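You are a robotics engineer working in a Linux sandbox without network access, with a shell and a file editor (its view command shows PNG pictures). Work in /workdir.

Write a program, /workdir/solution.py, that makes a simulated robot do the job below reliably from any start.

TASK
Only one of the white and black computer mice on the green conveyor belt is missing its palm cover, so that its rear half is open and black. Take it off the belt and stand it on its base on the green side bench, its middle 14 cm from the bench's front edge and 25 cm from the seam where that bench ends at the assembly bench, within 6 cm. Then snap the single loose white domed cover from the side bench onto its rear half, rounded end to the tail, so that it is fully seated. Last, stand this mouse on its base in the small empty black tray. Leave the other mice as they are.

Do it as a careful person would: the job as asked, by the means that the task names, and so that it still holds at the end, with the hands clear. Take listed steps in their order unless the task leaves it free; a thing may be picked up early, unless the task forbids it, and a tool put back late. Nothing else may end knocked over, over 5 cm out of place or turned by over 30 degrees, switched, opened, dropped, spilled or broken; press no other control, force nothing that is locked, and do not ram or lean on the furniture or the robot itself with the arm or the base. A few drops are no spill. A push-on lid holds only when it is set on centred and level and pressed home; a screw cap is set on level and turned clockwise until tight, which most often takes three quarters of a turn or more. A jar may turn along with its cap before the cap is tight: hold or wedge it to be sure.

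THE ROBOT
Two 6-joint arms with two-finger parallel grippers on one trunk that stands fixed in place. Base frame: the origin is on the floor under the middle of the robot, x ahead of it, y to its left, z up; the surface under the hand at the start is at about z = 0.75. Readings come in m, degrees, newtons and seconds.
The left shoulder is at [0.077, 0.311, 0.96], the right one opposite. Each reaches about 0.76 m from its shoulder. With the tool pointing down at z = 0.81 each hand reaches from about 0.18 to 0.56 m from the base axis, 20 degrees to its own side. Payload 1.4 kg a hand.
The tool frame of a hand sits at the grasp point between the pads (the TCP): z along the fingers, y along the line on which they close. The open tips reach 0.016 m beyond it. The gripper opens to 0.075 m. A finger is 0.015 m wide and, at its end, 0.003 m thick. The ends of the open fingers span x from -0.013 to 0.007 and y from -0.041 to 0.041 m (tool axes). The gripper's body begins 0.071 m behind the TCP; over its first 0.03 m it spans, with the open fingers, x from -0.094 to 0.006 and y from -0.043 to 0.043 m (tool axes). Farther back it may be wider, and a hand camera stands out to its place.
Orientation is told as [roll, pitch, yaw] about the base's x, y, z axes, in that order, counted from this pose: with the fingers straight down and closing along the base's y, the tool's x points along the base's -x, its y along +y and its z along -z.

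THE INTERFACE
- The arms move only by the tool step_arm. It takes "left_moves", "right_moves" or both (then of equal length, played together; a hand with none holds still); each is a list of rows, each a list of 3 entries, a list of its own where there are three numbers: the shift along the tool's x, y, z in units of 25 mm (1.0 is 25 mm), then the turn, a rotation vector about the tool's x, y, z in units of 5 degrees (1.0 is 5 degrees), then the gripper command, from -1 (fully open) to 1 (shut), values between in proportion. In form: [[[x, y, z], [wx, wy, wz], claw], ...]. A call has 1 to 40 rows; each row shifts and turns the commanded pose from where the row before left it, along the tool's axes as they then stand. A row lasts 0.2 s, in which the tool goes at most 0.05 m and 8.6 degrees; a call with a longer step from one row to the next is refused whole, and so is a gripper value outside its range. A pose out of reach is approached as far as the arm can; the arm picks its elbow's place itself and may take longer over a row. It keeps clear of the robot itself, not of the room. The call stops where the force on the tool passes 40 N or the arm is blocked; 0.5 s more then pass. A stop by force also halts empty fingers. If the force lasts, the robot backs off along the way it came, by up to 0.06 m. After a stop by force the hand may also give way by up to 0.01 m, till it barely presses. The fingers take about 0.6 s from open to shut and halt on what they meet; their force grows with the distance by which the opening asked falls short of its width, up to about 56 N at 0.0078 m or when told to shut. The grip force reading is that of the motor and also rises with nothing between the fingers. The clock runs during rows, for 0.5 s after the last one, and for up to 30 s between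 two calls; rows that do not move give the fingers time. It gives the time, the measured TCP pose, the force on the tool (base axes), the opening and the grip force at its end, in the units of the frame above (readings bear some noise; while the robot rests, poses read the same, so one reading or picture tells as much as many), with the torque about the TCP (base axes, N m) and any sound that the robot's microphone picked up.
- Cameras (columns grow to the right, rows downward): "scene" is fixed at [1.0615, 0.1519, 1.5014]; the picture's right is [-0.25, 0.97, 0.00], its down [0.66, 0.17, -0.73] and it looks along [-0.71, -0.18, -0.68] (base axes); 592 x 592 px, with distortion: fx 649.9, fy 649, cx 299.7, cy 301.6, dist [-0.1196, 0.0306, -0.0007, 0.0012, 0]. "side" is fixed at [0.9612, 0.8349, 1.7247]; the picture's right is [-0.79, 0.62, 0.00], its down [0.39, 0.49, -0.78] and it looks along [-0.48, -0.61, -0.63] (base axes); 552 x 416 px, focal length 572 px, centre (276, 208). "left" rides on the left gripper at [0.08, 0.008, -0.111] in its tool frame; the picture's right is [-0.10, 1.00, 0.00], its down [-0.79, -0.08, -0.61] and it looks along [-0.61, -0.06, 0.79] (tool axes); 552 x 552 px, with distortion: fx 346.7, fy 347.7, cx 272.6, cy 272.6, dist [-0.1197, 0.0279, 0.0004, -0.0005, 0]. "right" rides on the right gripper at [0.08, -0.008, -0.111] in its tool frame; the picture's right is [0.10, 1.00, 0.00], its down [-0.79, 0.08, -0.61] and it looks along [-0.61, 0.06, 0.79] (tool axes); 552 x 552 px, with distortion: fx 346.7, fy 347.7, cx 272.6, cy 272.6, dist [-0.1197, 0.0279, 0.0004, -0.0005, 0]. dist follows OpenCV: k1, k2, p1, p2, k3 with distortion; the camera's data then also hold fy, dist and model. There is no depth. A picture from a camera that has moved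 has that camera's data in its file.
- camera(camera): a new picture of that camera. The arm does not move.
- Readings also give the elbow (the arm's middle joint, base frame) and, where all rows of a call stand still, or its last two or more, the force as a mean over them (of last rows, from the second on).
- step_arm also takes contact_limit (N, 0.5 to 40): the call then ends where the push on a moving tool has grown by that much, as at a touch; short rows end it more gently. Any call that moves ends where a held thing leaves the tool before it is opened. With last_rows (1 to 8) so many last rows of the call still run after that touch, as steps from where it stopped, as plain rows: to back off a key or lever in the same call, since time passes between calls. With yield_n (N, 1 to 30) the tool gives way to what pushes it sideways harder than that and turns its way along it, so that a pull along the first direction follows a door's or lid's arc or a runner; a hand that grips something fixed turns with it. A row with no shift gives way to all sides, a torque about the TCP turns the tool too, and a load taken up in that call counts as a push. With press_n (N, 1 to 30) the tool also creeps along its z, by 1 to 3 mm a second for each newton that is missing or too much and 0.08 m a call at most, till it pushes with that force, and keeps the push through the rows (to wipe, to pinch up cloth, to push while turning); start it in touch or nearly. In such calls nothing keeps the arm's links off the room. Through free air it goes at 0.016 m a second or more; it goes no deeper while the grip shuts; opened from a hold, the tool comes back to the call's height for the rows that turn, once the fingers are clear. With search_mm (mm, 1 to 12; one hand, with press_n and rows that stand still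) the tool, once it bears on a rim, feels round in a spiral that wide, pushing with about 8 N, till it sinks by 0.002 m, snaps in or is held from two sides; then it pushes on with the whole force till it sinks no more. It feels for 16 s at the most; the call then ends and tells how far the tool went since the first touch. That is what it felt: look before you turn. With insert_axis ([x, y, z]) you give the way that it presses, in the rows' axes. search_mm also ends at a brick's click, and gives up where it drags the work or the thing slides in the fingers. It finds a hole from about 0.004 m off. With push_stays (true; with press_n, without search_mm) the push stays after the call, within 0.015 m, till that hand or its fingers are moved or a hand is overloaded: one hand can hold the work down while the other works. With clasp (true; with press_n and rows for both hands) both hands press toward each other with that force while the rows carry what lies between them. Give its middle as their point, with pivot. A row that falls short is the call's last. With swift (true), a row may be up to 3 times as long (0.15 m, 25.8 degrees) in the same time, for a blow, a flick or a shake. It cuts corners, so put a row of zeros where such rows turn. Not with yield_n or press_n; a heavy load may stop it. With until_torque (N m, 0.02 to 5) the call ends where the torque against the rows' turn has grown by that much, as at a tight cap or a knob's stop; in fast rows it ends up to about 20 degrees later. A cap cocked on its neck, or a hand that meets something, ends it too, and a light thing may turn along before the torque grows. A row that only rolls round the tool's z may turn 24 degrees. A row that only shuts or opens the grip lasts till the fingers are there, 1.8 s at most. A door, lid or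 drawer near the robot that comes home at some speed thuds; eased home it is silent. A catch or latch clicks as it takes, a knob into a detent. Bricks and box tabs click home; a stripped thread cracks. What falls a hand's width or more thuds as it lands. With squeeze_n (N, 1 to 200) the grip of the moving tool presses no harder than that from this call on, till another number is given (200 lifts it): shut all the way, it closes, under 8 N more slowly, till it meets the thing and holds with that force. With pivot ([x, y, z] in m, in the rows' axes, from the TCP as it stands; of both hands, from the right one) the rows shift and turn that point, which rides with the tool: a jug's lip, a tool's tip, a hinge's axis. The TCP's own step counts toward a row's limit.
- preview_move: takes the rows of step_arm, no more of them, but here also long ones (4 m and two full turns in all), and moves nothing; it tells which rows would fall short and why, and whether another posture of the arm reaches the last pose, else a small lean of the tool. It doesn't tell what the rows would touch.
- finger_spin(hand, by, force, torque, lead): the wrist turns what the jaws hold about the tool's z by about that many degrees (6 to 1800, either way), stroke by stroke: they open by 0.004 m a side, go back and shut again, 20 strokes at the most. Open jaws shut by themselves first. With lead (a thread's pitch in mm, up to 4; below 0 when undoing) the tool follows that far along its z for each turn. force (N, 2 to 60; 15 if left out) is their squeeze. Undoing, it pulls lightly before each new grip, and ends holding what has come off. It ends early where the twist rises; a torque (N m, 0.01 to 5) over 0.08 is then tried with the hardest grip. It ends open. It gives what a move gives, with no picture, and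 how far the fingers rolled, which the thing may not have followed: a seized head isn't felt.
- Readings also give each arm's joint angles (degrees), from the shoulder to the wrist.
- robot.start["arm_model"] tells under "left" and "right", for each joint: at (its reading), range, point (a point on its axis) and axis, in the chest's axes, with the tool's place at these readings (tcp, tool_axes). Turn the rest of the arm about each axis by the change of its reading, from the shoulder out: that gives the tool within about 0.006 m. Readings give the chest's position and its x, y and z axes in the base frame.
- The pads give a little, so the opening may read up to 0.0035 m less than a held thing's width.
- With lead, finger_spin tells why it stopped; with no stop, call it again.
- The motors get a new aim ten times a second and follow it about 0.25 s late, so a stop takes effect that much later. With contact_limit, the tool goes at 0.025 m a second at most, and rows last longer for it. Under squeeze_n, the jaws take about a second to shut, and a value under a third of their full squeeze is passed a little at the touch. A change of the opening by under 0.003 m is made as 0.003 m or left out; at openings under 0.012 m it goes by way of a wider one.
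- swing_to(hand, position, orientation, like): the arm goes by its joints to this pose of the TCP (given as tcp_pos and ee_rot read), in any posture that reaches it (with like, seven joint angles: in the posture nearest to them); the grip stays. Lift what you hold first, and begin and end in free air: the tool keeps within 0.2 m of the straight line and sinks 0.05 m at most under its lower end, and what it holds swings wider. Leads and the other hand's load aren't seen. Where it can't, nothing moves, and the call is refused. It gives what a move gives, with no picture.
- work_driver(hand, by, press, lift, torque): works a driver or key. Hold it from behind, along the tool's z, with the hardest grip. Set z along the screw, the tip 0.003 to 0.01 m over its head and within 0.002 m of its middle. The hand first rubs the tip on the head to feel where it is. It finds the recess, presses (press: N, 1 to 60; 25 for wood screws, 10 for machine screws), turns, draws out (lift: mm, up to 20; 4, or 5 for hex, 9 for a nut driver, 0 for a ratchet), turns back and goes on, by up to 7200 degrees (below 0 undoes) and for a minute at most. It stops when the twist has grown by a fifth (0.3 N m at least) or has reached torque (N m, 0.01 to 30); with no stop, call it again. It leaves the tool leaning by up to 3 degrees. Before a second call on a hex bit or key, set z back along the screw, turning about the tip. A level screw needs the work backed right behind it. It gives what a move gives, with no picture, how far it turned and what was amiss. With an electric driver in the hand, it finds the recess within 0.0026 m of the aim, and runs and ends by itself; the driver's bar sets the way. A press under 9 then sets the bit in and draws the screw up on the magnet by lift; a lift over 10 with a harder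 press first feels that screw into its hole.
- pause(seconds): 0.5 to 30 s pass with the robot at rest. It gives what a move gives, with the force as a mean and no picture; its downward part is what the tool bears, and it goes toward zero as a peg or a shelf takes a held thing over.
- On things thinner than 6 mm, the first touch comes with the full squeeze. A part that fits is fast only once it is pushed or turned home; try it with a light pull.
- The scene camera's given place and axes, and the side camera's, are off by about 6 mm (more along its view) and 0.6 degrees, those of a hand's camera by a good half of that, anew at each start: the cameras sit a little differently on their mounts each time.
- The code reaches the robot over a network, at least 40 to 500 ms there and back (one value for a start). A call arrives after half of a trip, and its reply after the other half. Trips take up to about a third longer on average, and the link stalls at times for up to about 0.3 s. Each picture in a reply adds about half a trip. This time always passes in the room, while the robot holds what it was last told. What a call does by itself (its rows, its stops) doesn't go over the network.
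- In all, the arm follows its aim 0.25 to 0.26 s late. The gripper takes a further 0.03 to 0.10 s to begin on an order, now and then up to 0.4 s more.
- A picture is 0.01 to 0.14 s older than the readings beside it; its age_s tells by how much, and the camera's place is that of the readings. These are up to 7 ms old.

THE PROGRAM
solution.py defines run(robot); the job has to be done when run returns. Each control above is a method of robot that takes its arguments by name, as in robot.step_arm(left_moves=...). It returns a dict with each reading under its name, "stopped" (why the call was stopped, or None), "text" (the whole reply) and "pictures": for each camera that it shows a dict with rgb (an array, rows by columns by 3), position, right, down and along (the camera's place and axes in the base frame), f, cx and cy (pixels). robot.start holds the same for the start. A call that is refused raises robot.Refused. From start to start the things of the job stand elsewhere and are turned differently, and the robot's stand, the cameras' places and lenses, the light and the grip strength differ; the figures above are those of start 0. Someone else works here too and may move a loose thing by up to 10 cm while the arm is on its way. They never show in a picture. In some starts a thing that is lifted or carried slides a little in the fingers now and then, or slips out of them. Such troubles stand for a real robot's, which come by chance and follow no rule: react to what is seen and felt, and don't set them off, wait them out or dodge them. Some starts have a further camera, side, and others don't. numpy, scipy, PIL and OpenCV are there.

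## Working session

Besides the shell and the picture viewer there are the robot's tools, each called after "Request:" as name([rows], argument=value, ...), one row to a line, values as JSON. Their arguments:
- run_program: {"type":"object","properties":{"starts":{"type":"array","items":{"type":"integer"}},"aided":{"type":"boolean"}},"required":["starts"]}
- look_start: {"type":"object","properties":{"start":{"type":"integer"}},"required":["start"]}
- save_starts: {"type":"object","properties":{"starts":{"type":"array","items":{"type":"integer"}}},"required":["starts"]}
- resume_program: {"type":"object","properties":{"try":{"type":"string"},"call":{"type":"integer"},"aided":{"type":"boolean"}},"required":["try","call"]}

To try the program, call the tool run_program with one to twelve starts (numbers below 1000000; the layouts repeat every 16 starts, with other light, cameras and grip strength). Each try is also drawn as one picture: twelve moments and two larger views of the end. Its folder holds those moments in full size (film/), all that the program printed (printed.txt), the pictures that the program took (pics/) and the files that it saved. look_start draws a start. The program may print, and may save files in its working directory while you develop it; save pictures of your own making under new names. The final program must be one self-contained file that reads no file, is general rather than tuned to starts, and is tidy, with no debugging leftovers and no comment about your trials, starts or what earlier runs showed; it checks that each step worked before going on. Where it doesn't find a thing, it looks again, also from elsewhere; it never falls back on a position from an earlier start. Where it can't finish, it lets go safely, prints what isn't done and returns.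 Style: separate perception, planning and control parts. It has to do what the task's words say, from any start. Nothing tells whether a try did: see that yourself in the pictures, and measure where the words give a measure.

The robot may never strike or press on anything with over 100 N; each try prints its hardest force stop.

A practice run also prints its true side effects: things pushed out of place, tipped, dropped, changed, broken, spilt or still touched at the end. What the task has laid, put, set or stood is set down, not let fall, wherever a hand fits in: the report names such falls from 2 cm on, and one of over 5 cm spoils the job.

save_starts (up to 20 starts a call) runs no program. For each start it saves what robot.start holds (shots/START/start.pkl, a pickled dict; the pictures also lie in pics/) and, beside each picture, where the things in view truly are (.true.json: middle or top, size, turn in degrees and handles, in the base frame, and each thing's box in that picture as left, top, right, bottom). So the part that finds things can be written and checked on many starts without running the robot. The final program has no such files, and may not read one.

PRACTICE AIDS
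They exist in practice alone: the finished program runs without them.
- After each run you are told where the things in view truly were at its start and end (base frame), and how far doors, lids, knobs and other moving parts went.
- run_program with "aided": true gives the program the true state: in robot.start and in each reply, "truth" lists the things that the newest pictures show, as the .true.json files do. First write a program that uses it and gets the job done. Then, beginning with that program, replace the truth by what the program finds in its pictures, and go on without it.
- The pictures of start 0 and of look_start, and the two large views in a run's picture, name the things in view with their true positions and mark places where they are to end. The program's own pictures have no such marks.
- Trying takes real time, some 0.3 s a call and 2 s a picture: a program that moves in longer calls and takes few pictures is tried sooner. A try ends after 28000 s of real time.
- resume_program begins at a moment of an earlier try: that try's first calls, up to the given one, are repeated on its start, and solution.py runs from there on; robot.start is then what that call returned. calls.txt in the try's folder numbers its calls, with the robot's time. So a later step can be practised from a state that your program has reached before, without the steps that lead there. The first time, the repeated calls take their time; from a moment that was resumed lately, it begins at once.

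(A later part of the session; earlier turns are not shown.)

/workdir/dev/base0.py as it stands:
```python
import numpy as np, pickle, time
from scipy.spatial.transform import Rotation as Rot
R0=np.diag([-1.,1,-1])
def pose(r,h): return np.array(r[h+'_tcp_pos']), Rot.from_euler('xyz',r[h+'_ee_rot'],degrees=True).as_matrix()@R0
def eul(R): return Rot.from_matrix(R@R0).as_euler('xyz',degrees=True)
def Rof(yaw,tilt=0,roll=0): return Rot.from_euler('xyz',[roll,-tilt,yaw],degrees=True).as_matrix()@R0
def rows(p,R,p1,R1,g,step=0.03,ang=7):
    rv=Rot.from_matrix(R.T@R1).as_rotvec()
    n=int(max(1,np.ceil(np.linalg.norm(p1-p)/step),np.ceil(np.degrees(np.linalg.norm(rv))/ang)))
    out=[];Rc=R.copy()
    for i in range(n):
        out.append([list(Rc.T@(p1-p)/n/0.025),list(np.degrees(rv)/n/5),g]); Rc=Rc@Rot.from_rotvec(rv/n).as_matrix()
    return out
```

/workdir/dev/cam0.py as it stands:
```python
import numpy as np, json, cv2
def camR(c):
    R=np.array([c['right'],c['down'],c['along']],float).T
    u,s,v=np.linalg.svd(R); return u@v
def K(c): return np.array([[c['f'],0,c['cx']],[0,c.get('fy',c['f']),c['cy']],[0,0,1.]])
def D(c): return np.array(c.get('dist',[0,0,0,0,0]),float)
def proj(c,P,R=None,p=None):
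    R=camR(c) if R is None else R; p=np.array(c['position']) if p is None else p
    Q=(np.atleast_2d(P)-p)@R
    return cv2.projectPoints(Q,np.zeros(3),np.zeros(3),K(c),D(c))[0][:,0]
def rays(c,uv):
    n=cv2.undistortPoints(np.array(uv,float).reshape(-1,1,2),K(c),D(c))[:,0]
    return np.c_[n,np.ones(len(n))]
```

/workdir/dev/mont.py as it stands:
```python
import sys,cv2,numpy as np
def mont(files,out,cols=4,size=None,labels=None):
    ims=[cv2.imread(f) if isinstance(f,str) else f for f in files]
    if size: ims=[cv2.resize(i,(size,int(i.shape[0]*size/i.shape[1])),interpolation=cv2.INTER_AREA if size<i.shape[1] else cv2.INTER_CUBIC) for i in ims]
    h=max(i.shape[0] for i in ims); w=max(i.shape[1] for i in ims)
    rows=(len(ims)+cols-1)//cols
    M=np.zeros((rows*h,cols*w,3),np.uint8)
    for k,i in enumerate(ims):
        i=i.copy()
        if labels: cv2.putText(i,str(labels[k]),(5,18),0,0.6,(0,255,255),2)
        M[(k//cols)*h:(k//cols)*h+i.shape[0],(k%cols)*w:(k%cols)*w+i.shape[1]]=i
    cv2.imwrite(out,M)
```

View /workdir/dev/m1.png

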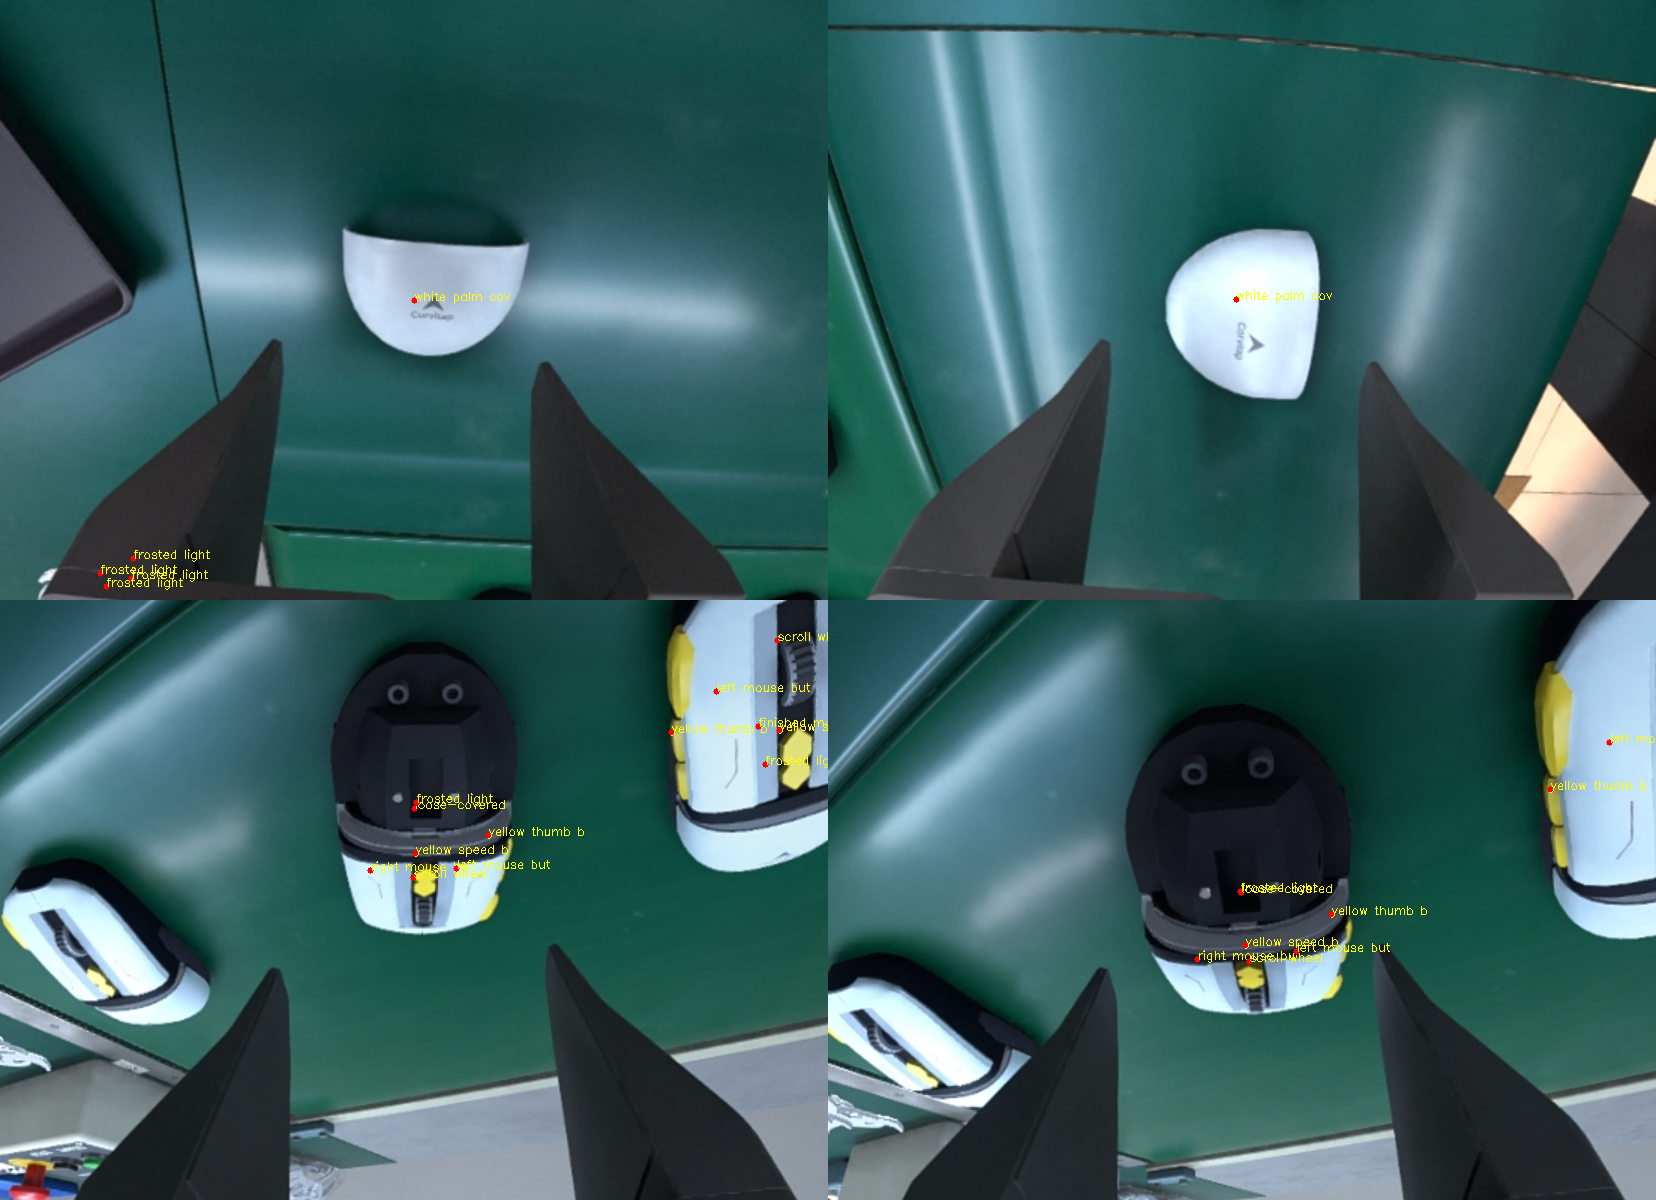

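```bash
cd /workdir/dev; cat > kin0.py <<'E'
class Chain:
    def __init__(s,start,h):
        m=start['arm_model'][h]; c=np.array(start['chest position'])
        keep=[i for i,r in enumerate(m['range']) if r[0]<r[1]]
        s.keep=keep
        s.at=np.radians(np.array(m['at'])[keep]); s.lim=np.radians(np.array(m['range'])[keep])
        s.pt=np.array(m['point'])[keep]+c; s.ax=np.array(m['axis'])[keep]; s.ax/=np.linalg.norm(s.ax,axis=1)[:,None]
        s.p=np.array(m['tcp'])+c; s.R=Rot.from_matrix(np.array(m['tool_axes']).T).as_matrix()
    def fk(s,q,full=False):
        R=np.eye(3);t=np.zeros(3);A=[];P=[]
        for a,p,d in zip(s.ax,s.pt,q-s.at):
            A.append(R@a);P.append(R@p+t)
            Ri=Rot.from_rotvec(a*d).as_matrix(); t=t+R@(p-Ri@p); R=R@Ri
        if full: return R@s.p+t,R@s.R,np.array(A),np.array(P)
        return R@s.p+t,R@s.R
    def ik(s,p,R,q=None):
        q=s.at.copy() if q is None else q.copy()
        for i in range(60):
            pp,RR,A,P=s.fk(q,True)
            e=np.r_[p-pp,0.2*Rot.from_matrix(R@RR.T).as_rotvec()]
            if np.linalg.norm(e)<1e-5: return q
            J=np.r_[np.cross(A,pp-P).T,0.2*A.T]
            d=np.linalg.solve(J.T@J+1e-5*np.eye(6),J.T@e); d*=min(1,0.4/np.abs(d).max())
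            q=np.clip(q+d,s.lim[:,0]+.03,s.lim[:,1]-.03)
        return None
E
cat base0.py kin0.py > kin.py; python3 -c "
from kin import *
L=pickle.load(open('../runs/002_start0/log.pkl','rb'))
S=pickle.load(open('../shots/0/start.pkl','rb'))
for r in L:
  if 't' in r and r['t']>8:
    for h in ['left','right']:
        C=Chain(S,h); q=np.radians(np.array(r[h+'_joint angles'])[C.keep]); p,R=C.fk(q); p1,R1=pose(r,h)
        print(h,np.round((p-p1)*1000,1),np.round(np.degrees(Rot.from_matrix(R@R1.T).as_rotvec()),2))
for r in L:
    for n,c in r['pictures'].items():
        p,R=pose(last,n); print(n,R.T@(c['position']-p),R.T@c['along'],R.T@c['right'])
    if 't' in r: last=r
"
cat base0.py kin0.py > ../solution.py; cat >> ../solution.py <<'E'
def run(robot):
    S=robot.start; T={t['name']:t for t in S['truth']}
    log=[S]
    def shot(h,p,R):
        C=Chain(S,h); q=C.ik(np.array(p),R)
        if q is None: return
        if (np.array(p)+R@np.array([.08,0,-.111]))[2]<0.85: return
        try: robot.swing_to(hand=h,position=list(p),orientation=list(eul(R)))
        except robot.Refused as e: print('ref',e); return
        r=robot.pause(seconds=0.5); c=robot.camera(camera=h)['pictures'][h]
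        r.pop('truth'); r['hand']=h; r['cam']=c; r['cmd']=(p,R); log.append(r)
    def orbit(h,c,yaw0,sets):
        for tilt,d,yaws in sets:
            for y in yaws:
                R=Rof(yaw0+y,tilt); cam=np.array([.08,0,-.111]); al=np.array([-.47,0,.88])
                p=np.array(c)-R@(cam+al*d)
                if p[2]<0.815: p[2]=0.815
                shot(h,p,R)
    m=T['loose-covered mouse']['centre']; c=T['white palm cover']['centre']
    Y=np.arange(-108,109,18)
    robot.swing_to(hand='left',position=[0.35,0.3,0.95],orientation=[0,0,0])
    orbit('left',m,-10,[(0,0.21,Y),(-18,0.24,Y[::-1]),(18,0.22,Y),(35,0.2,Y[::-1])])
    orbit('left',c,-50,[(0,0.30,Y[4:9])]) if False else None
    robot.swing_to(hand='left',position=[0.35,0.4,0.98],orientation=[0,0,0])
    orbit('right',c,45,[(0,0.2,Y),(-18,0.22,Y[::-1]),(18,0.21,Y),(35,0.2,Y[::-1])])
    print(len(log)); pickle.dump(log,open('log.pkl','wb'))
E
```

```text
left [-0.3 -0.1 -0.1] [-0.01  0.05 -0.1 ]
right [-0.  -0.2 -0. ] [-0.01  0.03 -0.09]
left [-0.5  0.1 -0.1] [-0.01  0.05  0.  ]
right [-0.2 -0.2 -0. ] [-0.05  0.07  0.01]
left [-0.3 -0.2 -0.1] [-0.01  0.05 -0.1 ]
right [-0.2 -0.1  0.2] [-0.    0.06  0.01]
left [0.3 0.7 0.2] [-0.   -0.08  0.02]
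right [-0.3 -0.1 -0.3] [-0.07  0.03  0.01]
left [-0.2 -0.4  0.6] [-0.05 -0.06  0.01]
right [-0.3 -0.2 -0.2] [-0.07  0.03  0.01]
right [ 0.08047987 -0.00815537 -0.11170394] [-0.60827067  0.06001606  0.79146466] [ 0.09684835  0.99525201 -0.00111989]
right [ 0.08067551 -0.00805506 -0.11176278] [-0.60965141  0.05952163  0.79039922] [ 9.65576858e-02  9.95349034e-01 -4.51379924e-04]
left [ 0.0801587   0.00966123 -0.11106364] [-0.60906669 -0.05582371  0.79118229] [-0.09649633  0.99528097 -0.00401603]
left [ 0.08000647  0.00790128 -0.11133483] [-0.60904258 -0.0587854   0.79095251] [-0.09798204  0.99521284 -0.001484  ]
```

Request:
run_program(starts=[1], aided=true)

```text
start 1: the program ran to its end; ended at 172 s after 257 calls; force stops 0; side effects: none; picture: runs/003_start1/film.png
truly, at the start (base frame, m): loose-covered mouse middle [0.527, 0.21, 0.772], turned -153.0 degrees; side bench top [0.29, 0.13, 0.75], turned -90.0 degrees; black tray top [0.233, -0.307, 0.754], turned 3.0 degrees; bag of light guides middle [0.305, 0.55, 0.798], turned -90.0 degrees; frosted light guide middle [0.465, -0.165, 0.757], turned -81.0 degrees; frosted light guide middle [0.48, -0.188, 0.759], turned 0.0 degrees; frosted light guide middle [0.495, -0.189, 0.758], turned -134.0 degrees; frosted light guide middle [0.505, -0.214, 0.77], turned -180.0 degrees; frosted light guide middle [0.498, -0.201, 0.76], turned -110.0 degrees; frosted light guide middle [0.493, -0.175, 0.752], turned -157.0 degrees; white palm cover middle [0.29, -0.02, 0.762], turned -90.0 degrees; frosted light guide middle [0.506, -0.218, 0.761], turned -111.0 degrees; frosted light guide middle [0.52, -0.202, 0.767], turned 52.0 degrees; frosted light guide middle [0.512, -0.224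, 0.754], turned -131.0 degrees; frosted light guide middle [0.52, -0.225, 0.762], turned -8.0 degrees; frosted light guide middle [0.55, -0.192, 0.766], turned -148.0 degrees
truly, at the end (base frame, m): loose-covered mouse middle [0.527, 0.21, 0.772], turned -153.0 degrees; side bench top [0.29, 0.13, 0.75], turned -90.0 degrees; black tray top [0.233, -0.307, 0.754], turned 3.0 degrees; white palm cover middle [0.29, -0.02, 0.762], turned -90.0 degrees; frosted light guide middle [0.465, -0.165, 0.757], turned -81.0 degrees; bag of light guides middle [0.305, 0.55, 0.798], turned -90.0 degrees; black parts tray middle [0.233, -0.307, 0.76], turned 3.0 degrees; frosted light guide middle [0.48, -0.188, 0.759], turned 0.0 degrees; frosted light guide middle [0.493, -0.175, 0.752], turned -157.0 degrees; left mouse button middle [0.508, 0.026, 0.78], turned to -0.0 degrees (shut 0.0, open 1.0); right mouse button middle [0.524, 0.368, 0.78], turned to -0.0 degrees (shut 0.0, open 1.0); scroll wheel middle [0.516, 0.35, 0.777], turned to -0.0 degrees (shut 0.0, open 360.0); scroll wheel middle [0.505, 0.046, 0.777], turned to -0.0 degrees (shut 0.0, open 360.0); frosted light guide middle [0.495, -0.189, 0.758], turned -134.0 degrees; yellow thumb button middle [0.518, 0.01, 0.775], slid to -0.0 (shut 0.0, open 0.001); left mouse button middle [0.524, 0.332, 0.78], turned to -0.0 degrees (shut 0.0, open 1.0)
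truly, parts that move: left mouse button turns from 0 (shut) to 1 (open) degrees: -0 at the start, -0 to -0 on the way, -0 at the end; scroll wheel turns from 0 (shut) to 360 (open) degrees: -0 at the start, -0 to -0 on the way, -0 at the end; yellow thumb button slides from 0 (shut) to 1 (open) mm: -0 at the start, -0 to -0 on the way, -0 at the end; scroll wheel turns from 0 (shut) to 360 (open) degrees: -0 at the start, -0 to -0 on the way, -0 at the end; left mouse button turns from 0 (shut) to 1 (open) degrees: -0 at the start, -0 to -0 on the way, -0 at the end; yellow speed button slides from 0 (shut) to 1 (open) mm: -0 at the start, -0 to -0 on the way, -0 at the end; right mouse button turns from 0 (shut) to 1 (open) degrees: -0 at the start, -0 to -0 on the way, -0 at the end; right mouse button turns from 0 (shut) to 1 (open) degrees: -0 at the start, -0 to -0 on the way, -0 at the end
ref it found no way there; nothing moved
ref it found no way there; nothing moved
ref it found no way there; nothing moved
ref it found no way there; nothing moved
ref it found no way there; nothing moved
ref it found no way there; nothing moved
84
```

```bash
cd /workdir/dev; python3 -c "
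from mont import *
import pickle
L=pickle.load(open('../runs/003_start1/log.pkl','rb'))[1:]
print([r['hand'][0] for r in L].count('l'))
mont([r['cam']['rgb'][:380,:,::-1] for r in L[::2]],'m1.png',7,280,range(0,len(L),2))
"
```

```text
40
```

View /workdir/dev/m1.png

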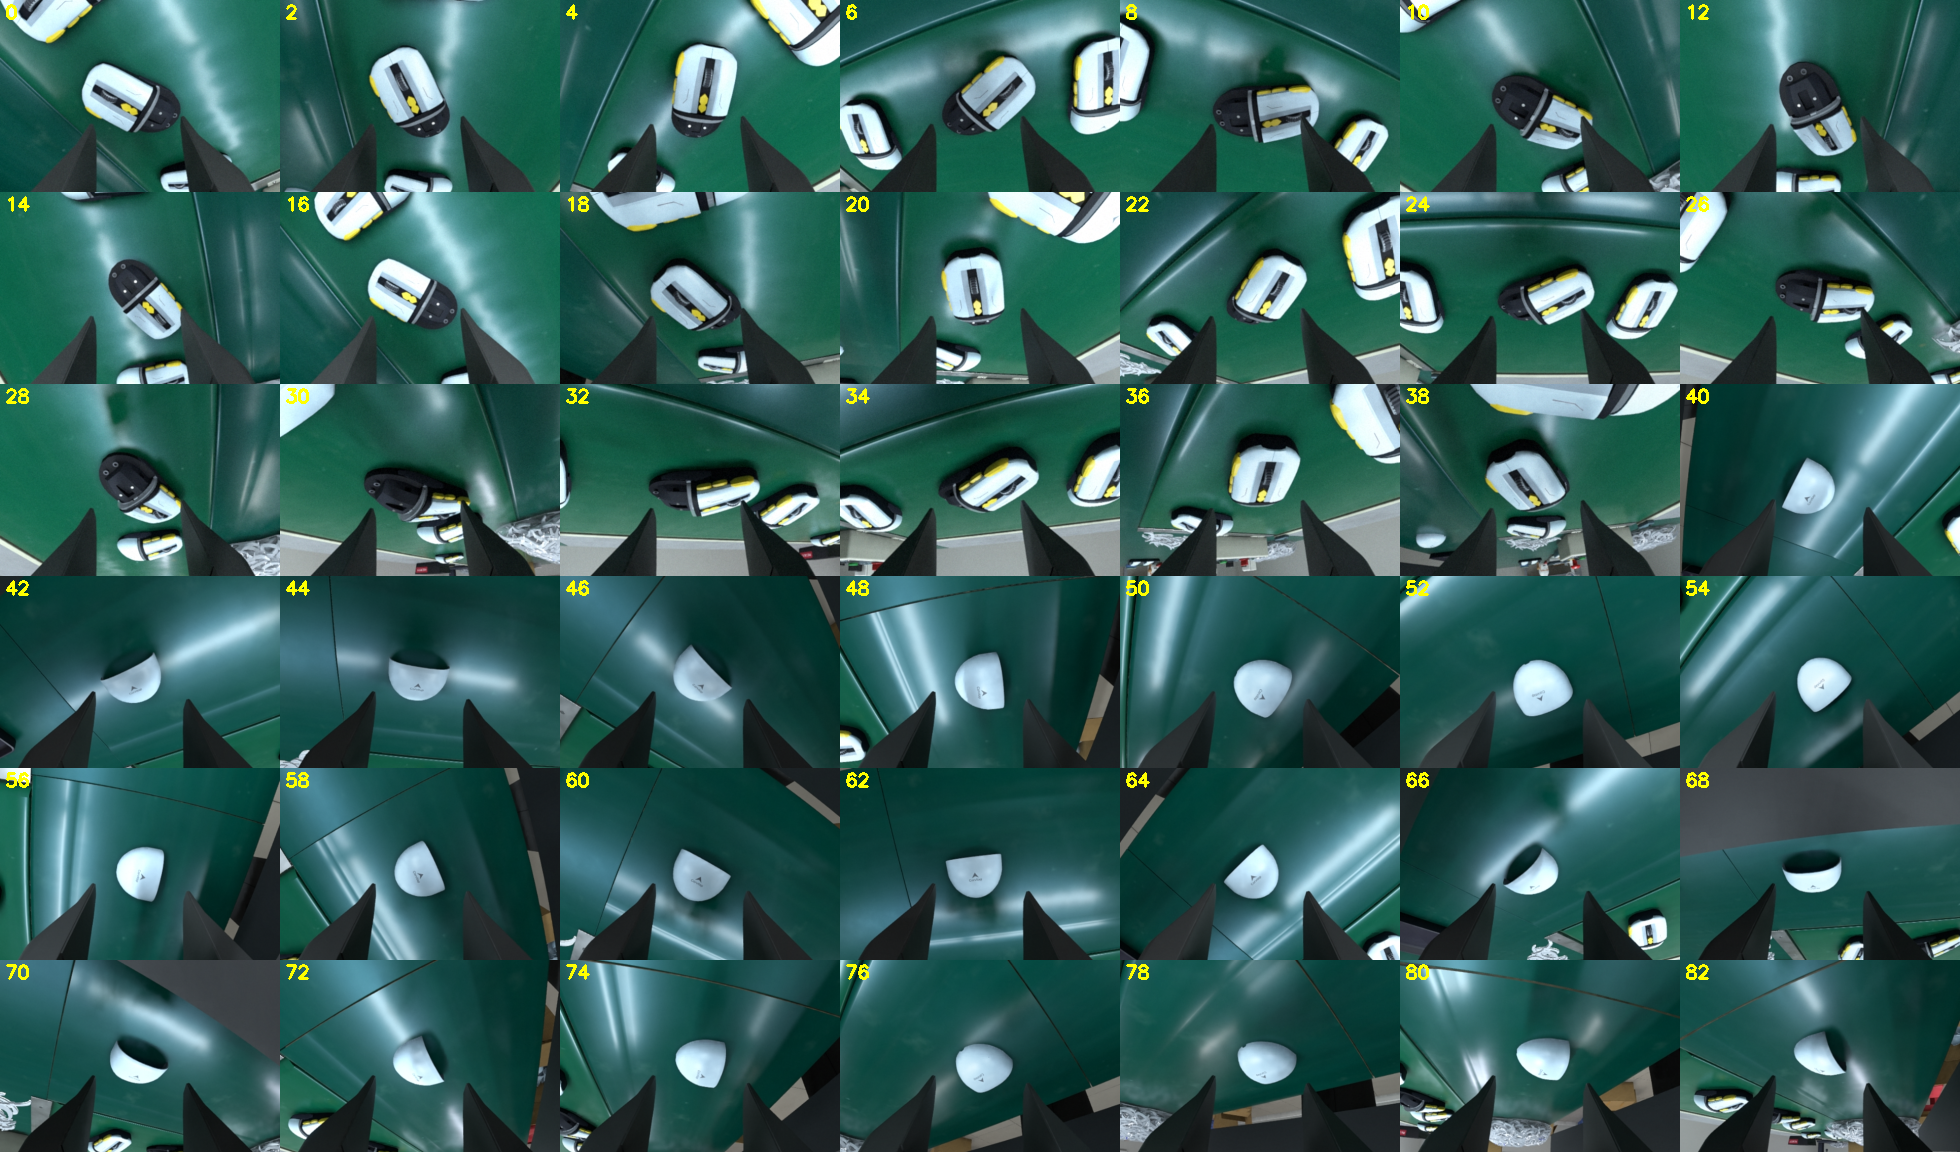

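```bash
cd /workdir/dev; cat > sfm.py <<'E'
import sys,pickle,numpy as np,cv2
from cam0 import *
from scipy.spatial.transform import Rotation as Rot
from scipy.optimize import least_squares
from scipy.sparse import lil_matrix
L=pickle.load(open(sys.argv[1],'rb'))[1:]
N=len(L)
sift=cv2.SIFT_create(contrastThreshold=0.012)
F=[]
for h in ['left','right']:
    ims=np.array([r['cam']['rgb'] for r in L if r['hand']==h]).astype(np.float32)
    if not len(ims): continue
    mx=np.percentile(ims.max(3),90,axis=0); sat=np.percentile(ims[...,1]-ims[...,0],80,axis=0)
    m=((sat<8)).astype(np.uint8); m[:215]=0; m=cv2.dilate(m,np.ones((13,13)))
    globals()['M'+h]=(1-m)*255
for r in L:
    g=cv2.cvtColor(r['cam']['rgb'],cv2.COLOR_RGB2GRAY); g=(255*(g/255.)**0.7).astype(np.uint8)
    k,d=sift.detectAndCompute(g,globals()['M'+r['hand']])
    d=np.sqrt(d/d.sum(1,keepdims=True))
    uv=np.array([x.pt for x in k])-0.25
    F.append((uv,d,rays(r['cam'],uv)))
print([len(f[0]) for f in F])
Rs=np.array([camR(r['cam']) for r in L]); Ps=np.array([r['cam']['position'] for r in L])
M={}
bf=cv2.BFMatcher()
for i in range(N):
    for j in range(i+1,N):
        if np.linalg.norm(Ps[i]-Ps[j])>0.2: continue
        mm=bf.knnMatch(F[i][1],F[j][1],k=2)
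        a=np.array([(m.queryIdx,m.trainIdx) for m,n in mm if m.distance<0.8*n.distance])
        if len(a)<5: continue
        M[i,j]=a
pickle.dump((F,M),open(sys.argv[2],'wb'))
print(len(M),np.median([len(a) for a in M.values()]))
E
time python3 sfm.py ../runs/003_start1/log.pkl f3.pkl
cat > sfm2.py <<'E'
import sys,pickle,numpy as np,cv2
from cam0 import *
from kin import *
from scipy.optimize import least_squares
L=pickle.load(open(sys.argv[1],'rb'))[1:]
F,M=pickle.load(open(sys.argv[2],'rb'))
N=len(L)
Rs=np.array([camR(r['cam']) for r in L]); Ps=np.array([r['cam']['position'] for r in L])
hand=np.array([r['hand']=='right' for r in L]).astype(int)
I=np.concatenate([[k[0]]*len(a) for k,a in M.items()]);J=np.concatenate([[k[1]]*len(a) for k,a in M.items()])
A=np.concatenate([F[k[0]][2][a[:,0]] for k,a in M.items()]);B=np.concatenate([F[k[1]][2][a[:,1]] for k,a in M.items()])
IA=np.concatenate([a[:,0] for a in M.values()]);IB=np.concatenate([a[:,1] for a in M.values()])
A/=np.linalg.norm(A,axis=1)[:,None];B/=np.linalg.norm(B,axis=1)[:,None]
def poses(x):
    c=x[:12].reshape(2,6)[hand]; e=x[12:].reshape(N,6)
    R=Rot.from_rotvec(e[:,:3]).as_matrix()@Rs@Rot.from_rotvec(c[:,:3]).as_matrix()
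    P=Ps+np.einsum('nij,nj->ni',Rs,c[:,3:])+e[:,3:]
    return R,P
def epi(R,P,s=slice(None)):
    a=np.einsum('nij,nj->ni',R[I[s]],A[s]);b=np.einsum('nij,nj->ni',R[J[s]],B[s]);t=P[J[s]]-P[I[s]];t/=np.linalg.norm(t,axis=1)[:,None]
    n1=np.cross(t,a);n2=np.cross(t,b)
    return 347*(n1*b).sum(1)/np.sqrt((n1**2).sum(1)+(n2**2).sum(1)+1e-4)
x=np.zeros(12+6*N)
sig=np.r_[np.tile([.07,.07,.07,.01,.01,.01],2),np.tile([.02,.02,.02,.004,.004,.004],N)]
import scipy.sparse as sp
for sc in [15,10,6,4,3,2,1.5,1,1,.7,.7,.5,.5,.5,.5]:
  for it in range(3):
    R,P=poses(x); r=epi(R,P); w=1/(1+(r/sc)**2)/sc
    Jm=np.zeros((len(r),len(x)),np.float32)
    for k in range(12):
        y=x.copy();y[k]+=1e-6;Jm[:,k]=(epi(*poses(y))-r)/1e-6
    for n in range(N):
        s=np.where((I==n)|(J==n))[0]
        for k in range(6):
            y=x.copy();y[12+6*n+k]+=1e-6;Jm[s,12+6*n+k]=(epi(*poses(y),s)-r[s])/1e-6
    Js=sp.csr_matrix(Jm*w[:,None].astype(np.float32)).astype(float)
    H=(Js.T@Js).toarray()+np.diag(1/sig**2); g=Js.T@(r*w)+x/sig**2
    x-=np.linalg.solve(H,g)
  print(sc,len(r),(abs(r)<1).mean(),np.round(np.degrees(x[[0,1,2,6,7,8]]),2),np.round(x[[3,4,5,9,10,11]]*1000,1))
R,P=poses(x); r=epi(R,P); ok=abs(r)<0.8
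print([int((ok&((I==n)|(J==n))).sum()) for n in range(N)])
pickle.dump(dict(R=R,P=P,m=np.c_[I,IA,J,IB][ok]),open(sys.argv[3],'wb'))
e=x[12:].reshape(N,6); print(np.degrees(e[:,:3]).std(0),e[:,3:].std(0))
E
time python3 sfm2.py ../runs/003_start1/log.pkl f3.pkl p3.pkl
```

```text
[759, 783, 867, 694, 701, 856, 937, 868, 646, 618, 768, 923, 909, 737, 820, 538, 795, 967, 907, 809, 691, 978, 937, 877, 873, 622, 732, 863, 815, 948, 878, 767, 733, 802, 817, 940, 959, 883, 1162, 951, 341, 305, 171, 262, 309, 331, 390, 439, 225, 261, 405, 339, 152, 140, 144, 163, 176, 264, 194, 199, 171, 271, 188, 149, 231, 172, 368, 410, 255, 208, 388, 347, 400, 473, 342, 324, 241, 191, 325, 536, 521, 528, 485]
1255 31.0
15 48109 0.21237190546467397 [-1.2   0.13  0.83 -0.85 -0.78  1.1 ] [ 1.  -4.6  1.4  2.2 -3.1  1.8]
10 48109 0.23234737782951215 [-0.95  0.21  0.73 -0.71 -1.38  1.78] [ 0.7 -3.7  2.   4.2 -2.3 -1.5]
6 48109 0.25656322101893614 [-0.56  0.22  0.56 -0.45 -1.71  2.25] [ 0.6 -2.4  3.3  5.3 -1.  -3.8]
4 48109 0.2720488889812717 [-0.39  0.18  0.41 -0.33 -1.85  2.46] [ 0.7 -2.   4.4  5.7 -0.5 -4.4]
3 48109 0.279199318214887 [-0.37  0.15  0.29 -0.26 -1.97  2.62] [ 0.8 -2.1  5.5  5.9  0.  -5. ]
2 48109 0.28300318027811844 [-0.3   0.13  0.21 -0.27 -2.15  2.81] [ 0.9 -2.4  7.5  6.3  0.4 -6. ]
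1.5 48109 0.2842087759047164 [-0.23  0.09  0.21 -0.34 -2.21  2.82] [ 1.1 -2.6  8.9  6.4  0.4 -7.1]
1 48109 0.28479078758652226 [-0.18  0.08  0.23 -0.37 -2.23  2.81] [ 1.1 -2.7 10.   6.4  0.4 -7.9]
1 48109 0.28514415182190445 [-0.16  0.04  0.3  -0.4  -2.22  2.8 ] [ 1.2 -2.8 10.7  6.4  0.4 -8.1]
0.7 48109 0.28443742335114014 [-0.17  0.07  0.29 -0.41 -2.29  2.89] [ 1.1 -2.9 10.2  6.5  0.4 -7.7]
0.7 48109 0.2842711342991956 [-0.17  0.09  0.3  -0.41 -2.35  2.97] [ 1.1 -3.  10.3  6.7  0.4 -7.3]
0.5 48109 0.2841256313787441 [-0.17  0.09  0.31 -0.42 -2.35  2.98] [ 1.1 -3.1 10.4  6.7  0.4 -7.3]
0.5 48109 0.28408405911575796 [-0.17  0.09  0.32 -0.42 -2.34  2.98] [ 1.1 -3.1 10.4  6.6  0.4 -7.2]
0.5 48109 0.2838138394063481 [-0.16  0.08  0.33 -0.43 -2.32  2.96] [ 1.1 -3.2 10.4  6.6  0.4 -7. ]
0.5 48109 0.28368912261738966 [-0.15  0.09  0.33 -0.43 -2.31  2.96] [ 1.1 -3.2 10.6  6.5  0.4 -6.9]
[381, 521, 553, 530, 546, 554, 760, 742, 525, 501, 542, 477, 423, 387, 441, 512, 502, 270, 451, 616, 552, 547, 573, 590, 631, 507, 423, 371, 372, 207, 198, 238, 271, 387, 380, 410, 386, 337, 416, 266, 176, 205, 133, 224, 252, 193, 224, 198, 147, 166, 126, 223, 145, 183, 100, 170, 170, 258, 191, 186, 93, 197, 194, 190, 189, 155, 163, 146, 169, 169, 240, 165, 208, 226, 213, 131, 151, 102, 139, 96, 167, 191, 152]
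[0.50306534 0.41805068 0.19630156] [0.00157049 0.00114708 0.00296478]
real	0m30.923s
user	0m29.156s
sys	0m13.028s

real	1m13.366s
user	0m37.899s
sys	0m35.521s
```

```bash
cd /workdir/dev; export OMP_NUM_THREADS=1 OPENBLAS_NUM_THREADS=1; cat > sfm3.py <<'E'
import sys,pickle,numpy as np,cv2
from cam0 import *
from kin import *
import scipy.sparse as sp
from scipy.sparse.linalg import spsolve
L=pickle.load(open(sys.argv[1],'rb'))[1:]
F,M=pickle.load(open(sys.argv[2],'rb')); S=pickle.load(open(sys.argv[3],'rb'))
N=len(L); R,P=S['R'].copy(),S['P'].copy()
Rs=np.array([camR(r['cam']) for r in L]); Ps=np.array([r['cam']['position'] for r in L])
hand=np.array([r['hand']=='right' for r in L]).astype(int)
def tri(obs):
    d=np.array([R[i]@F[i][2][a] for i,a in obs]); d/=np.linalg.norm(d,axis=1)[:,None]; o=P[[i for i,a in obs]]
    Q=np.eye(3)-d[:,:,None]*d[:,None]; X=np.linalg.solve(Q.sum(0)+1e-9*np.eye(3),np.einsum('nij,nj->i',Q,o))
    c=np.array([R[i].T@(X-P[i]) for i,a in obs]); e=347*np.linalg.norm(c[:,:2]/c[:,2:]-np.array([F[i][2][a][:2] for i,a in obs]),axis=1)
    e[c[:,2]<0.05]=99
    return X,e,np.degrees(np.arccos(np.clip((d@d.T).min(),-1,1)))
nb={}
for (i,j),a in M.items():
    for u,v in a: nb.setdefault((i,u),[]).append((j,v)); nb.setdefault((j,v),[]).append((i,u))
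def tracks(th):
    used=set();T=[]
    for k in sorted(nb,key=lambda k:-len(nb[k])):
        if k in used or len(nb[k])<2: continue
        obs=[k]+[o for o in nb[k] if o not in used]
        if len(obs)<3: continue
        best=None
        for o in obs[1:8]:
            X,e,an=tri([k,o])
            if e.max()>th: continue
            c=np.array([R[i].T@(X-P[i]) for i,a in obs]); e=347*np.linalg.norm(c[:,:2]/c[:,2:]-np.array([F[i][2][a][:2] for i,a in obs]),axis=1)
            inl=[q for q,x in zip(obs,e) if x<2*th]
            if best is None or len(inl)>len(best): best=inl
        if best is None or len(best)<3: continue
        X,e,an=tri(best); best=[q for q,x in zip(best,e) if x<th]
        if len(best)<3 or an<5 or (X[2]<0.744 and 0.15<X[0]<0.8): continue
        used|=set(best);T.append((X,best))
    return T
def skew(v):
    z=np.zeros(len(v)); return np.stack([z,-v[:,2],v[:,1],v[:,2],z,-v[:,0],-v[:,1],v[:,0],z],1).reshape(-1,3,3)
for th in [2.5,1.5,1.0]:
    T=tracks(th); X=np.array([t[0] for t in T])
    ci=np.array([i for t in T for i,a in t[1]]); pi=np.array([k for k,t in enumerate(T) for o in t[1]]); uv=np.array([F[i][2][a][:2] for t in T for i,a in t[1]])
    for it in range(8):
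        c=np.einsum('nji,nj->ni',R[ci],X[pi]-P[ci]); r=347*(c[:,:2]/c[:,2:]-uv); w=1/np.sqrt(1+(r**2).sum(1)/0.25)/0.4
        Jc=np.zeros((len(c),2,3));Jc[:,0,0]=Jc[:,1,1]=1/c[:,2];Jc[:,:,2]=-c[:,:2]/c[:,2:]**2;Jc*=347*w[:,None,None]
        JX=Jc@R[ci].transpose(0,2,1); Jr=JX@skew(X[pi]-P[ci])
        vals=np.concatenate([Jr,-JX,JX],2); cols=np.concatenate([6*ci[:,None]+np.arange(6),6*N+3*pi[:,None]+np.arange(3)],1)
        Jm=sp.csr_matrix((vals.ravel(),(np.repeat(np.arange(2*len(c)),9),np.repeat(cols,2,0).ravel())),shape=(2*len(c),6*N+3*len(X)))
        pw=np.r_[np.tile([1/.05]*3+[1/.01]*3,N),np.ones(3*len(X))*3]**2
        e=np.r_[np.c_[Rot.from_matrix(R@Rs.transpose(0,2,1)).as_rotvec(),P-Ps].ravel(),np.zeros(3*len(X))]
        d=-spsolve((Jm.T@Jm+sp.diags(pw)).tocsc(),Jm.T@(r*w[:,None]).ravel()+pw*e)
        dc=d[:6*N].reshape(N,6); R=Rot.from_rotvec(dc[:,:3]).as_matrix()@R; P+=dc[:,3:]; X+=d[6*N:].reshape(-1,3)
    print(th,len(T),len(c),np.median(np.linalg.norm(r,axis=1)),np.bincount(ci,minlength=N))
pickle.dump(dict(R=R,P=P,X=X,T=T),open(sys.argv[4],'wb'))
E
time python3 sfm3.py ../runs/003_start1/log.pkl f3.pkl p3.pkl q3.pkl
cat > t.py <<'E'
from kin import *
from cam0 import *
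L=pickle.load(open('../runs/003_start1/log.pkl','rb'))[1:];S=pickle.load(open('q3.pkl','rb'))
np.set_printoptions(precision=1,suppress=True,linewidth=200)
for n,r in enumerate(L):
    if n%2: continue
    h=r['hand'];p,Rt=pose(r,h);Rc=camR(r['cam']);pc=np.array(r['cam']['position'])
    dR=S['R'][n]@Rc.T; tcp=S['P'][n]+dR@(p-pc)
    print(n,np.delete(r[h+'_joint angles'],2),'rotW',np.degrees(Rot.from_matrix(dR).as_rotvec()),'rotT',Rt.T@np.degrees(Rot.from_matrix(dR).as_rotvec()),'tcp',(tcp-p)*1000,'cmd',(p-r['cmd'][0])*1000)
E
python3 t.py
```

```text
2.5 1318 5605 0.2912987034687565 [ 75 102  97 100  94 126 170 164 128 113 122 125  98  87  91  96  94  61
  98 143  98 110 161 158 173 122  90  97  91  54  46  58  71 123  94 115
  87  66 100  65  34  60  18  48  40  38  40  38  33  22  23  34  13  17
  10  27  22  47  33  33  20  32  25  25  38  27  36  32  37  39  63  32
  53  64  45  16  27  20  26  18  51  51  35]
1.5 1199 5038 0.2656538356451902 [ 62  88  91  90  86 107 153 145 108 100 109 112  88  83  87  88  90  55
  87 126  93 103 144 132 148 104  87  90  86  47  36  53  62 103  82 102
  82  56  86  54  33  54  17  45  36  36  38  35  30  17  23  34  13  18
  11  25  21  40  30  25  18  29  24  26  36  24  34  30  36  35  56  29
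  47  57  40  15  27  18  26  17  49  47  32]
1.0 1079 4493 0.24149648733007328 [ 55  75  85  84  77  95 138 134  91  80  99  90  76  73  75  80  83  44
  79 118  83  94 121 111 135  96  79  83  75  37  35  47  54  86  70  90
  73  48  74  49  31  49  16  44  33  29  33  30  26  16  17  31  13  18
   9  23  20  36  30  24  17  28  24  26  36  22  30  28  31  31  50  29
  42  53  37  15  23  17  21  17  44  44  29]
0 [  13.9   48.6   65.3   66.1   90.1 -104.1] rotW [-1.1 -0.4  0.6] rotT [-0.8 -0.8 -0.6] tcp [ 2.4 -0.6 -1.6] cmd [-2.6  0.6  3.8]
2 [ 13.8  53.6  56.3  69.8  90.1 -68.3] rotW [-0.9 -0.6  0.5] rotT [-0.5 -0.9 -0.5] tcp [ 0.7  0.1 -2.9] cmd [ 0.4 -0.3  3.5]
4 [ 12.8  57.7  48.7  73.1  90.1 -33.6] rotW [-0.6 -0.9  0.4] rotT [-0.2 -1.1 -0.4] tcp [-1.8 -0.  -3.4] cmd [ 0.5 -1.7  3.4]
6 [11.  59.8 44.6 75.3 90.   0.7] rotW [-0.3 -0.6  0.4] rotT [ 0.2 -0.6 -0.4] tcp [-3.3 -0.4 -3.4] cmd [ 0.4 -1.   3.6]
8 [ 9.3 59.  48.5 73.3 90.  35.1] rotW [-0.1 -0.6  0.4] rotT [ 0.4 -0.5 -0.4] tcp [-4.  -1.8 -3.5] cmd [-1.6 -1.4 -6.3]
10 [ 8.2 54.8 56.2 69.7 89.9 69.9] rotW [-0.1  0.   0.4] rotT [ 0.1  0.1 -0.4] tcp [-3.  -3.5 -2.5] cmd [-1.  -1.  -5.6]
12 [  8.1  49.9  65.2  65.6  89.9 105.9] rotW [-0.2  0.6  0.4] rotT [-0.6  0.2 -0.4] tcp [-1.  -4.6 -0.9] cmd [-1.7 -0.5 -6. ]
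14 [-0.3 53.8 53.2 75.4 72.5 79.7] rotW [ 0.5 -0.1  0.6] rotT [ 0.1 -0.5 -0.5] tcp [-0.5 -1.2 -1.6] cmd [1.1 0.8 5.6]
16 [ 21.9  45.7  70.2  62.5 107.5 -96.1] rotW [-1.4  0.4  0.5] rotT [-0.1 -1.4 -0.5] tcp [ 2.8 -1.7 -2.2] cmd [-0.4  0.4 -5.1]
18 [  4.1  53.9  58.6  71.2  72.5 -96.3] rotW [-0.5 -0.8  0.6] rotT [-1.  -0.4 -0.3] tcp [ 1.1  1.5 -2.3] cmd [ -6.    0.9 -12. ]
20 [  4.8  41.2  80.   50.1  74.4 -57.7] rotW [-0.2 -1.1  0.8] rotT [-1.1 -0.6 -0.4] tcp [ 0.1  3.7 -0.1] cmd [-0.3  0.4 -5.1]
22 [  8.5  34.2  92.   37.5  83.8 -18.7] rotW [-0.1 -0.7  0.6] rotT [-0.4 -0.7 -0.5] tcp [-1.5  1.8  1.3] cmd [-1.1  0.4 -4.6]
24 [13.2 33.6 92.6 37.4 95.9 20. ] rotW [-0.3 -0.3  0.5] rotT [ 0.1 -0.3 -0.6] tcp [-2.5 -0.6  1.1] cmd [-2.8  1.1 -2.5]
26 [ 16.8  39.7  80.6  50.  105.4  59.5] rotW [-0.6  0.2  0.6] rotT [ 0.1  0.6 -0.7] tcp [-2.8 -3.1  0.1] cmd [-0.3  0.2  3. ]
28 [ 17.6  52.8  57.   72.1 107.5  97.9] rotW [-0.8  0.7  1. ] rotT [-0.8  0.9 -0.7] tcp [-1.1 -4.3 -3.5] cmd [0.4 0.4 3.6]
30 [ 23.9  48.3  76.   53.6 124.7  85.4] rotW [-0.9  0.6  1.1] rotT [-0.7  1.1 -0.8] tcp [-4.7 -4.  -3.5] cmd [-1.4  0.6 -5.6]
32 [ 20.5  31.3 107.2  16.5 115.1  41. ] rotW [-0.5  0.4  0.4] rotT [-0.   0.6 -0.5] tcp [-4.7 -3.9  1.8] cmd [-0.9  0.6 -4.3]
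34 [ 11.3  25.4 118.4   1.9  90.9   1.1] rotW [ 0.2 -0.7  0.3] rotT [-0.4 -0.6 -0.1] tcp [-3.9 -0.4  4.4] cmd [-1.3 -0.1 -4.3]
36 [  1.9  29.3 109.3  14.3  66.7 -38.2] rotW [ 0.3 -1.1  0.5] rotT [-1.1 -0.5  0.2] tcp [-2.1  1.8  3.9] cmd [-0.9  0.1  2.1]
38 [ -2.1  45.7  78.8  51.1  55.5 -82.8] rotW [ 0.1 -1.3  0.7] rotT [-1.4 -0.1  0.1] tcp [ 0.2  2.5 -0.1] cmd [-1.2  0.5  2.5]
40 [ 46.1  25.5 108.2  45.5  89.8 109. ] rotW [ 1.4 -0.1 -1.6] rotT [-0.8  1.2  1.6] tcp [3.9 4.8 3.8] cmd [2.4 3.1 5.5]
42 [ 46.   28.8 104.1  46.7  90.   73.4] rotW [ 1.1 -0.3 -1.5] rotT [-1.1  0.2  1.5] tcp [2.2 3.9 2.7] cmd [-0.6 -0.8  1.2]
44 [47.4 31.6 99.5 48.4 90.  38.9] rotW [ 1.2 -0.2 -1.5] rotT [-1.1 -0.4  1.5] tcp [2.4 1.8 1.7] cmd [ 0.5 -1.2  1.7]
46 [50.  33.2 96.9 49.3 90.1  5.3] rotW [ 1.  -0.5 -1.6] rotT [-0.4 -1.1  1.6] tcp [2.3 1.  0.9] cmd [1.6 0.2 1.4]
48 [ 52.6  33.1  97.9  49.2  90.1 -27.9] rotW [ 1.2 -0.3 -1.6] rotT [ 0.1 -1.2  1.6] tcp [ 3.6 -0.3  1.6] cmd [ 0.8 -1.6 -1.4]
50 [ 54.5  30.9 102.   47.5  90.1 -61.7] rotW [ 1.3 -0.3 -1.7] rotT [ 0.8 -1.   1.7] tcp [4.4 0.7 0.8] cmd [ 0.5 -2.2 -3.4]
52 [ 55.1  27.6 107.1  45.8  90.1 -97.3] rotW [ 0.9 -0.3 -1.7] rotT [ 1.  -0.1  1.7] tcp [5.1 2.2 1.5] cmd [ 0.4 -1.3 -2.6]
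54 [ 65.4  33.3  97.1  55.8 107.2 -69.2] rotW [ 1.9 -1.1 -1.3] rotT [ 1.6 -0.6  1.9] tcp [ 1.3  3.5 -1.3] cmd [-1.3  0.1  2. ]
56 [ 60.3  45.8  75.7  72.4 101.4 -37.9] rotW [ 1.8 -1.7 -1.2] rotT [ 1.5 -1.5  1.8] tcp [ 1.3  2.3 -0.9] cmd [0.4 0.2 3.1]
58 [53.3 53.3 62.3 81.9 93.2 -9.6] rotW [ 1.  -1.8 -1.2] rotT [ 0.7 -1.7  1.5] tcp [ 0.8  2.6 -2.3] cmd [ 0.3 -0.1  2.9]
60 [45.8 53.3 64.8 80.1 84.6 17.6] rotW [-0.2 -1.6 -1. ] rotT [ 0.5 -1.3  1.3] tcp [ 1.3  3.4 -3.3] cmd [-1.4 -2.1 -6.1]
62 [39.3 43.5 81.3 67.9 77.1 46.5] rotW [-0.1 -0.4 -1. ] rotT [-0.3 -0.4  1. ] tcp [2.6 4.1 0. ] cmd [ 0.3 -0.4 -3.8]
64 [ 35.5  30.2 103.3  50.1  72.6  79.7] rotW [ 0.   0.4 -1.1] rotT [-0.   0.3  1.1] tcp [3.4 4.2 3.4] cmd [-0.1 -0.2 -3.7]
66 [ 58.3  29.5 101.7  52.6 107.2 103.8] rotW [ 2.2 -0.7 -1.4] rotT [-1.5  1.1  2. ] tcp [0.3 5.8 1.9] cmd [-0.6 -0.   1.7]
68 [ 58.   22.1 114.   37.  106.6  66.1] rotW [ 2.4 -0.1 -1.1] rotT [-1.9  0.2  1.8] tcp [-0.9  3.7  2.8] cmd [-0.3  0.8 -2.1]
70 [ 54.6  15.9 123.2  25.4  98.6  26.3] rotW [ 2.1  0.4 -0.9] rotT [-1.7 -0.6  1.5] tcp [1.  1.  3.6] cmd [-1.2 -0.3 -1.6]
72 [ 48.7  14.9 124.9  23.1  85.8 -13.4] rotW [ 1.4  0.6 -1.1] rotT [-0.8 -1.   1.4] tcp [2.8 0.5 4.1] cmd [-0.8 -0.7 -2.3]
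74 [ 44.3  18.6 118.4  32.1  75.7 -53.3] rotW [ 0.6  0.5 -1.2] rotT [-0.  -0.7  1.3] tcp [ 5.2 -0.1  4.2] cmd [-0.8 -0.3  1.4]
76 [ 42.8  26.8 105.9  47.9  72.4 -92.1] rotW [ 0.1  0.2 -1.5] rotT [ 0.4 -0.2  1.5] tcp [6.6 1.6 2.3] cmd [-1.  -0.8  1.8]
78 [  33.7   32.3  102.4   52.6   56.3 -103.7] rotW [-0.9  0.6 -1.1] rotT [-0.3  0.2  1.5] tcp [8.8 0.6 1.5] cmd [1.5 0.8 2.7]
80 [ 34.9  16.1 129.3  17.7  58.8 -59.4] rotW [ 0.1  1.5 -1. ] rotT [-0.7 -0.4  1.7] tcp [ 6.6 -3.   4.6] cmd [ 1.1  0.8 -1.1]
82 [ 45.2   5.9 145.1  -4.2  79.8 -14.7] rotW [ 1.7  1.7 -0.7] rotT [-1.5 -0.8  1.9] tcp [ 4.8 -1.4  6.2] cmd [ 0.2 -0.3 -1.2]
real	0m34.074s
user	0m32.139s
sys	0m1.848s
```

```bash
cd /workdir/dev; cat > t.py <<'E'
from kin import *
from cam0 import *
from mont import *
L=pickle.load(open('../runs/003_start1/log.pkl','rb'))[1:];S=pickle.load(open('q3.pkl','rb'))
ims=[]
for n in [4,8,12,15,26,30,32,36,39]:
    c=L[n]['cam'];u=proj(c,[.527,.21,.772],S['R'][n],S['P'][n])[0].astype(int)
    im=c['rgb'][max(0,u[1]-110):u[1]+110,u[0]-130:u[0]+130,::-1]
    im=(255*(im/255.)**0.6).astype(np.uint8)
    ims.append(cv2.resize(im,None,fx=2.5,fy=2.5,interpolation=cv2.INTER_CUBIC)[::-1,::-1])
mont(ims,'m1.png',3)
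E
python3 t.py
```

```text
(no output)
```

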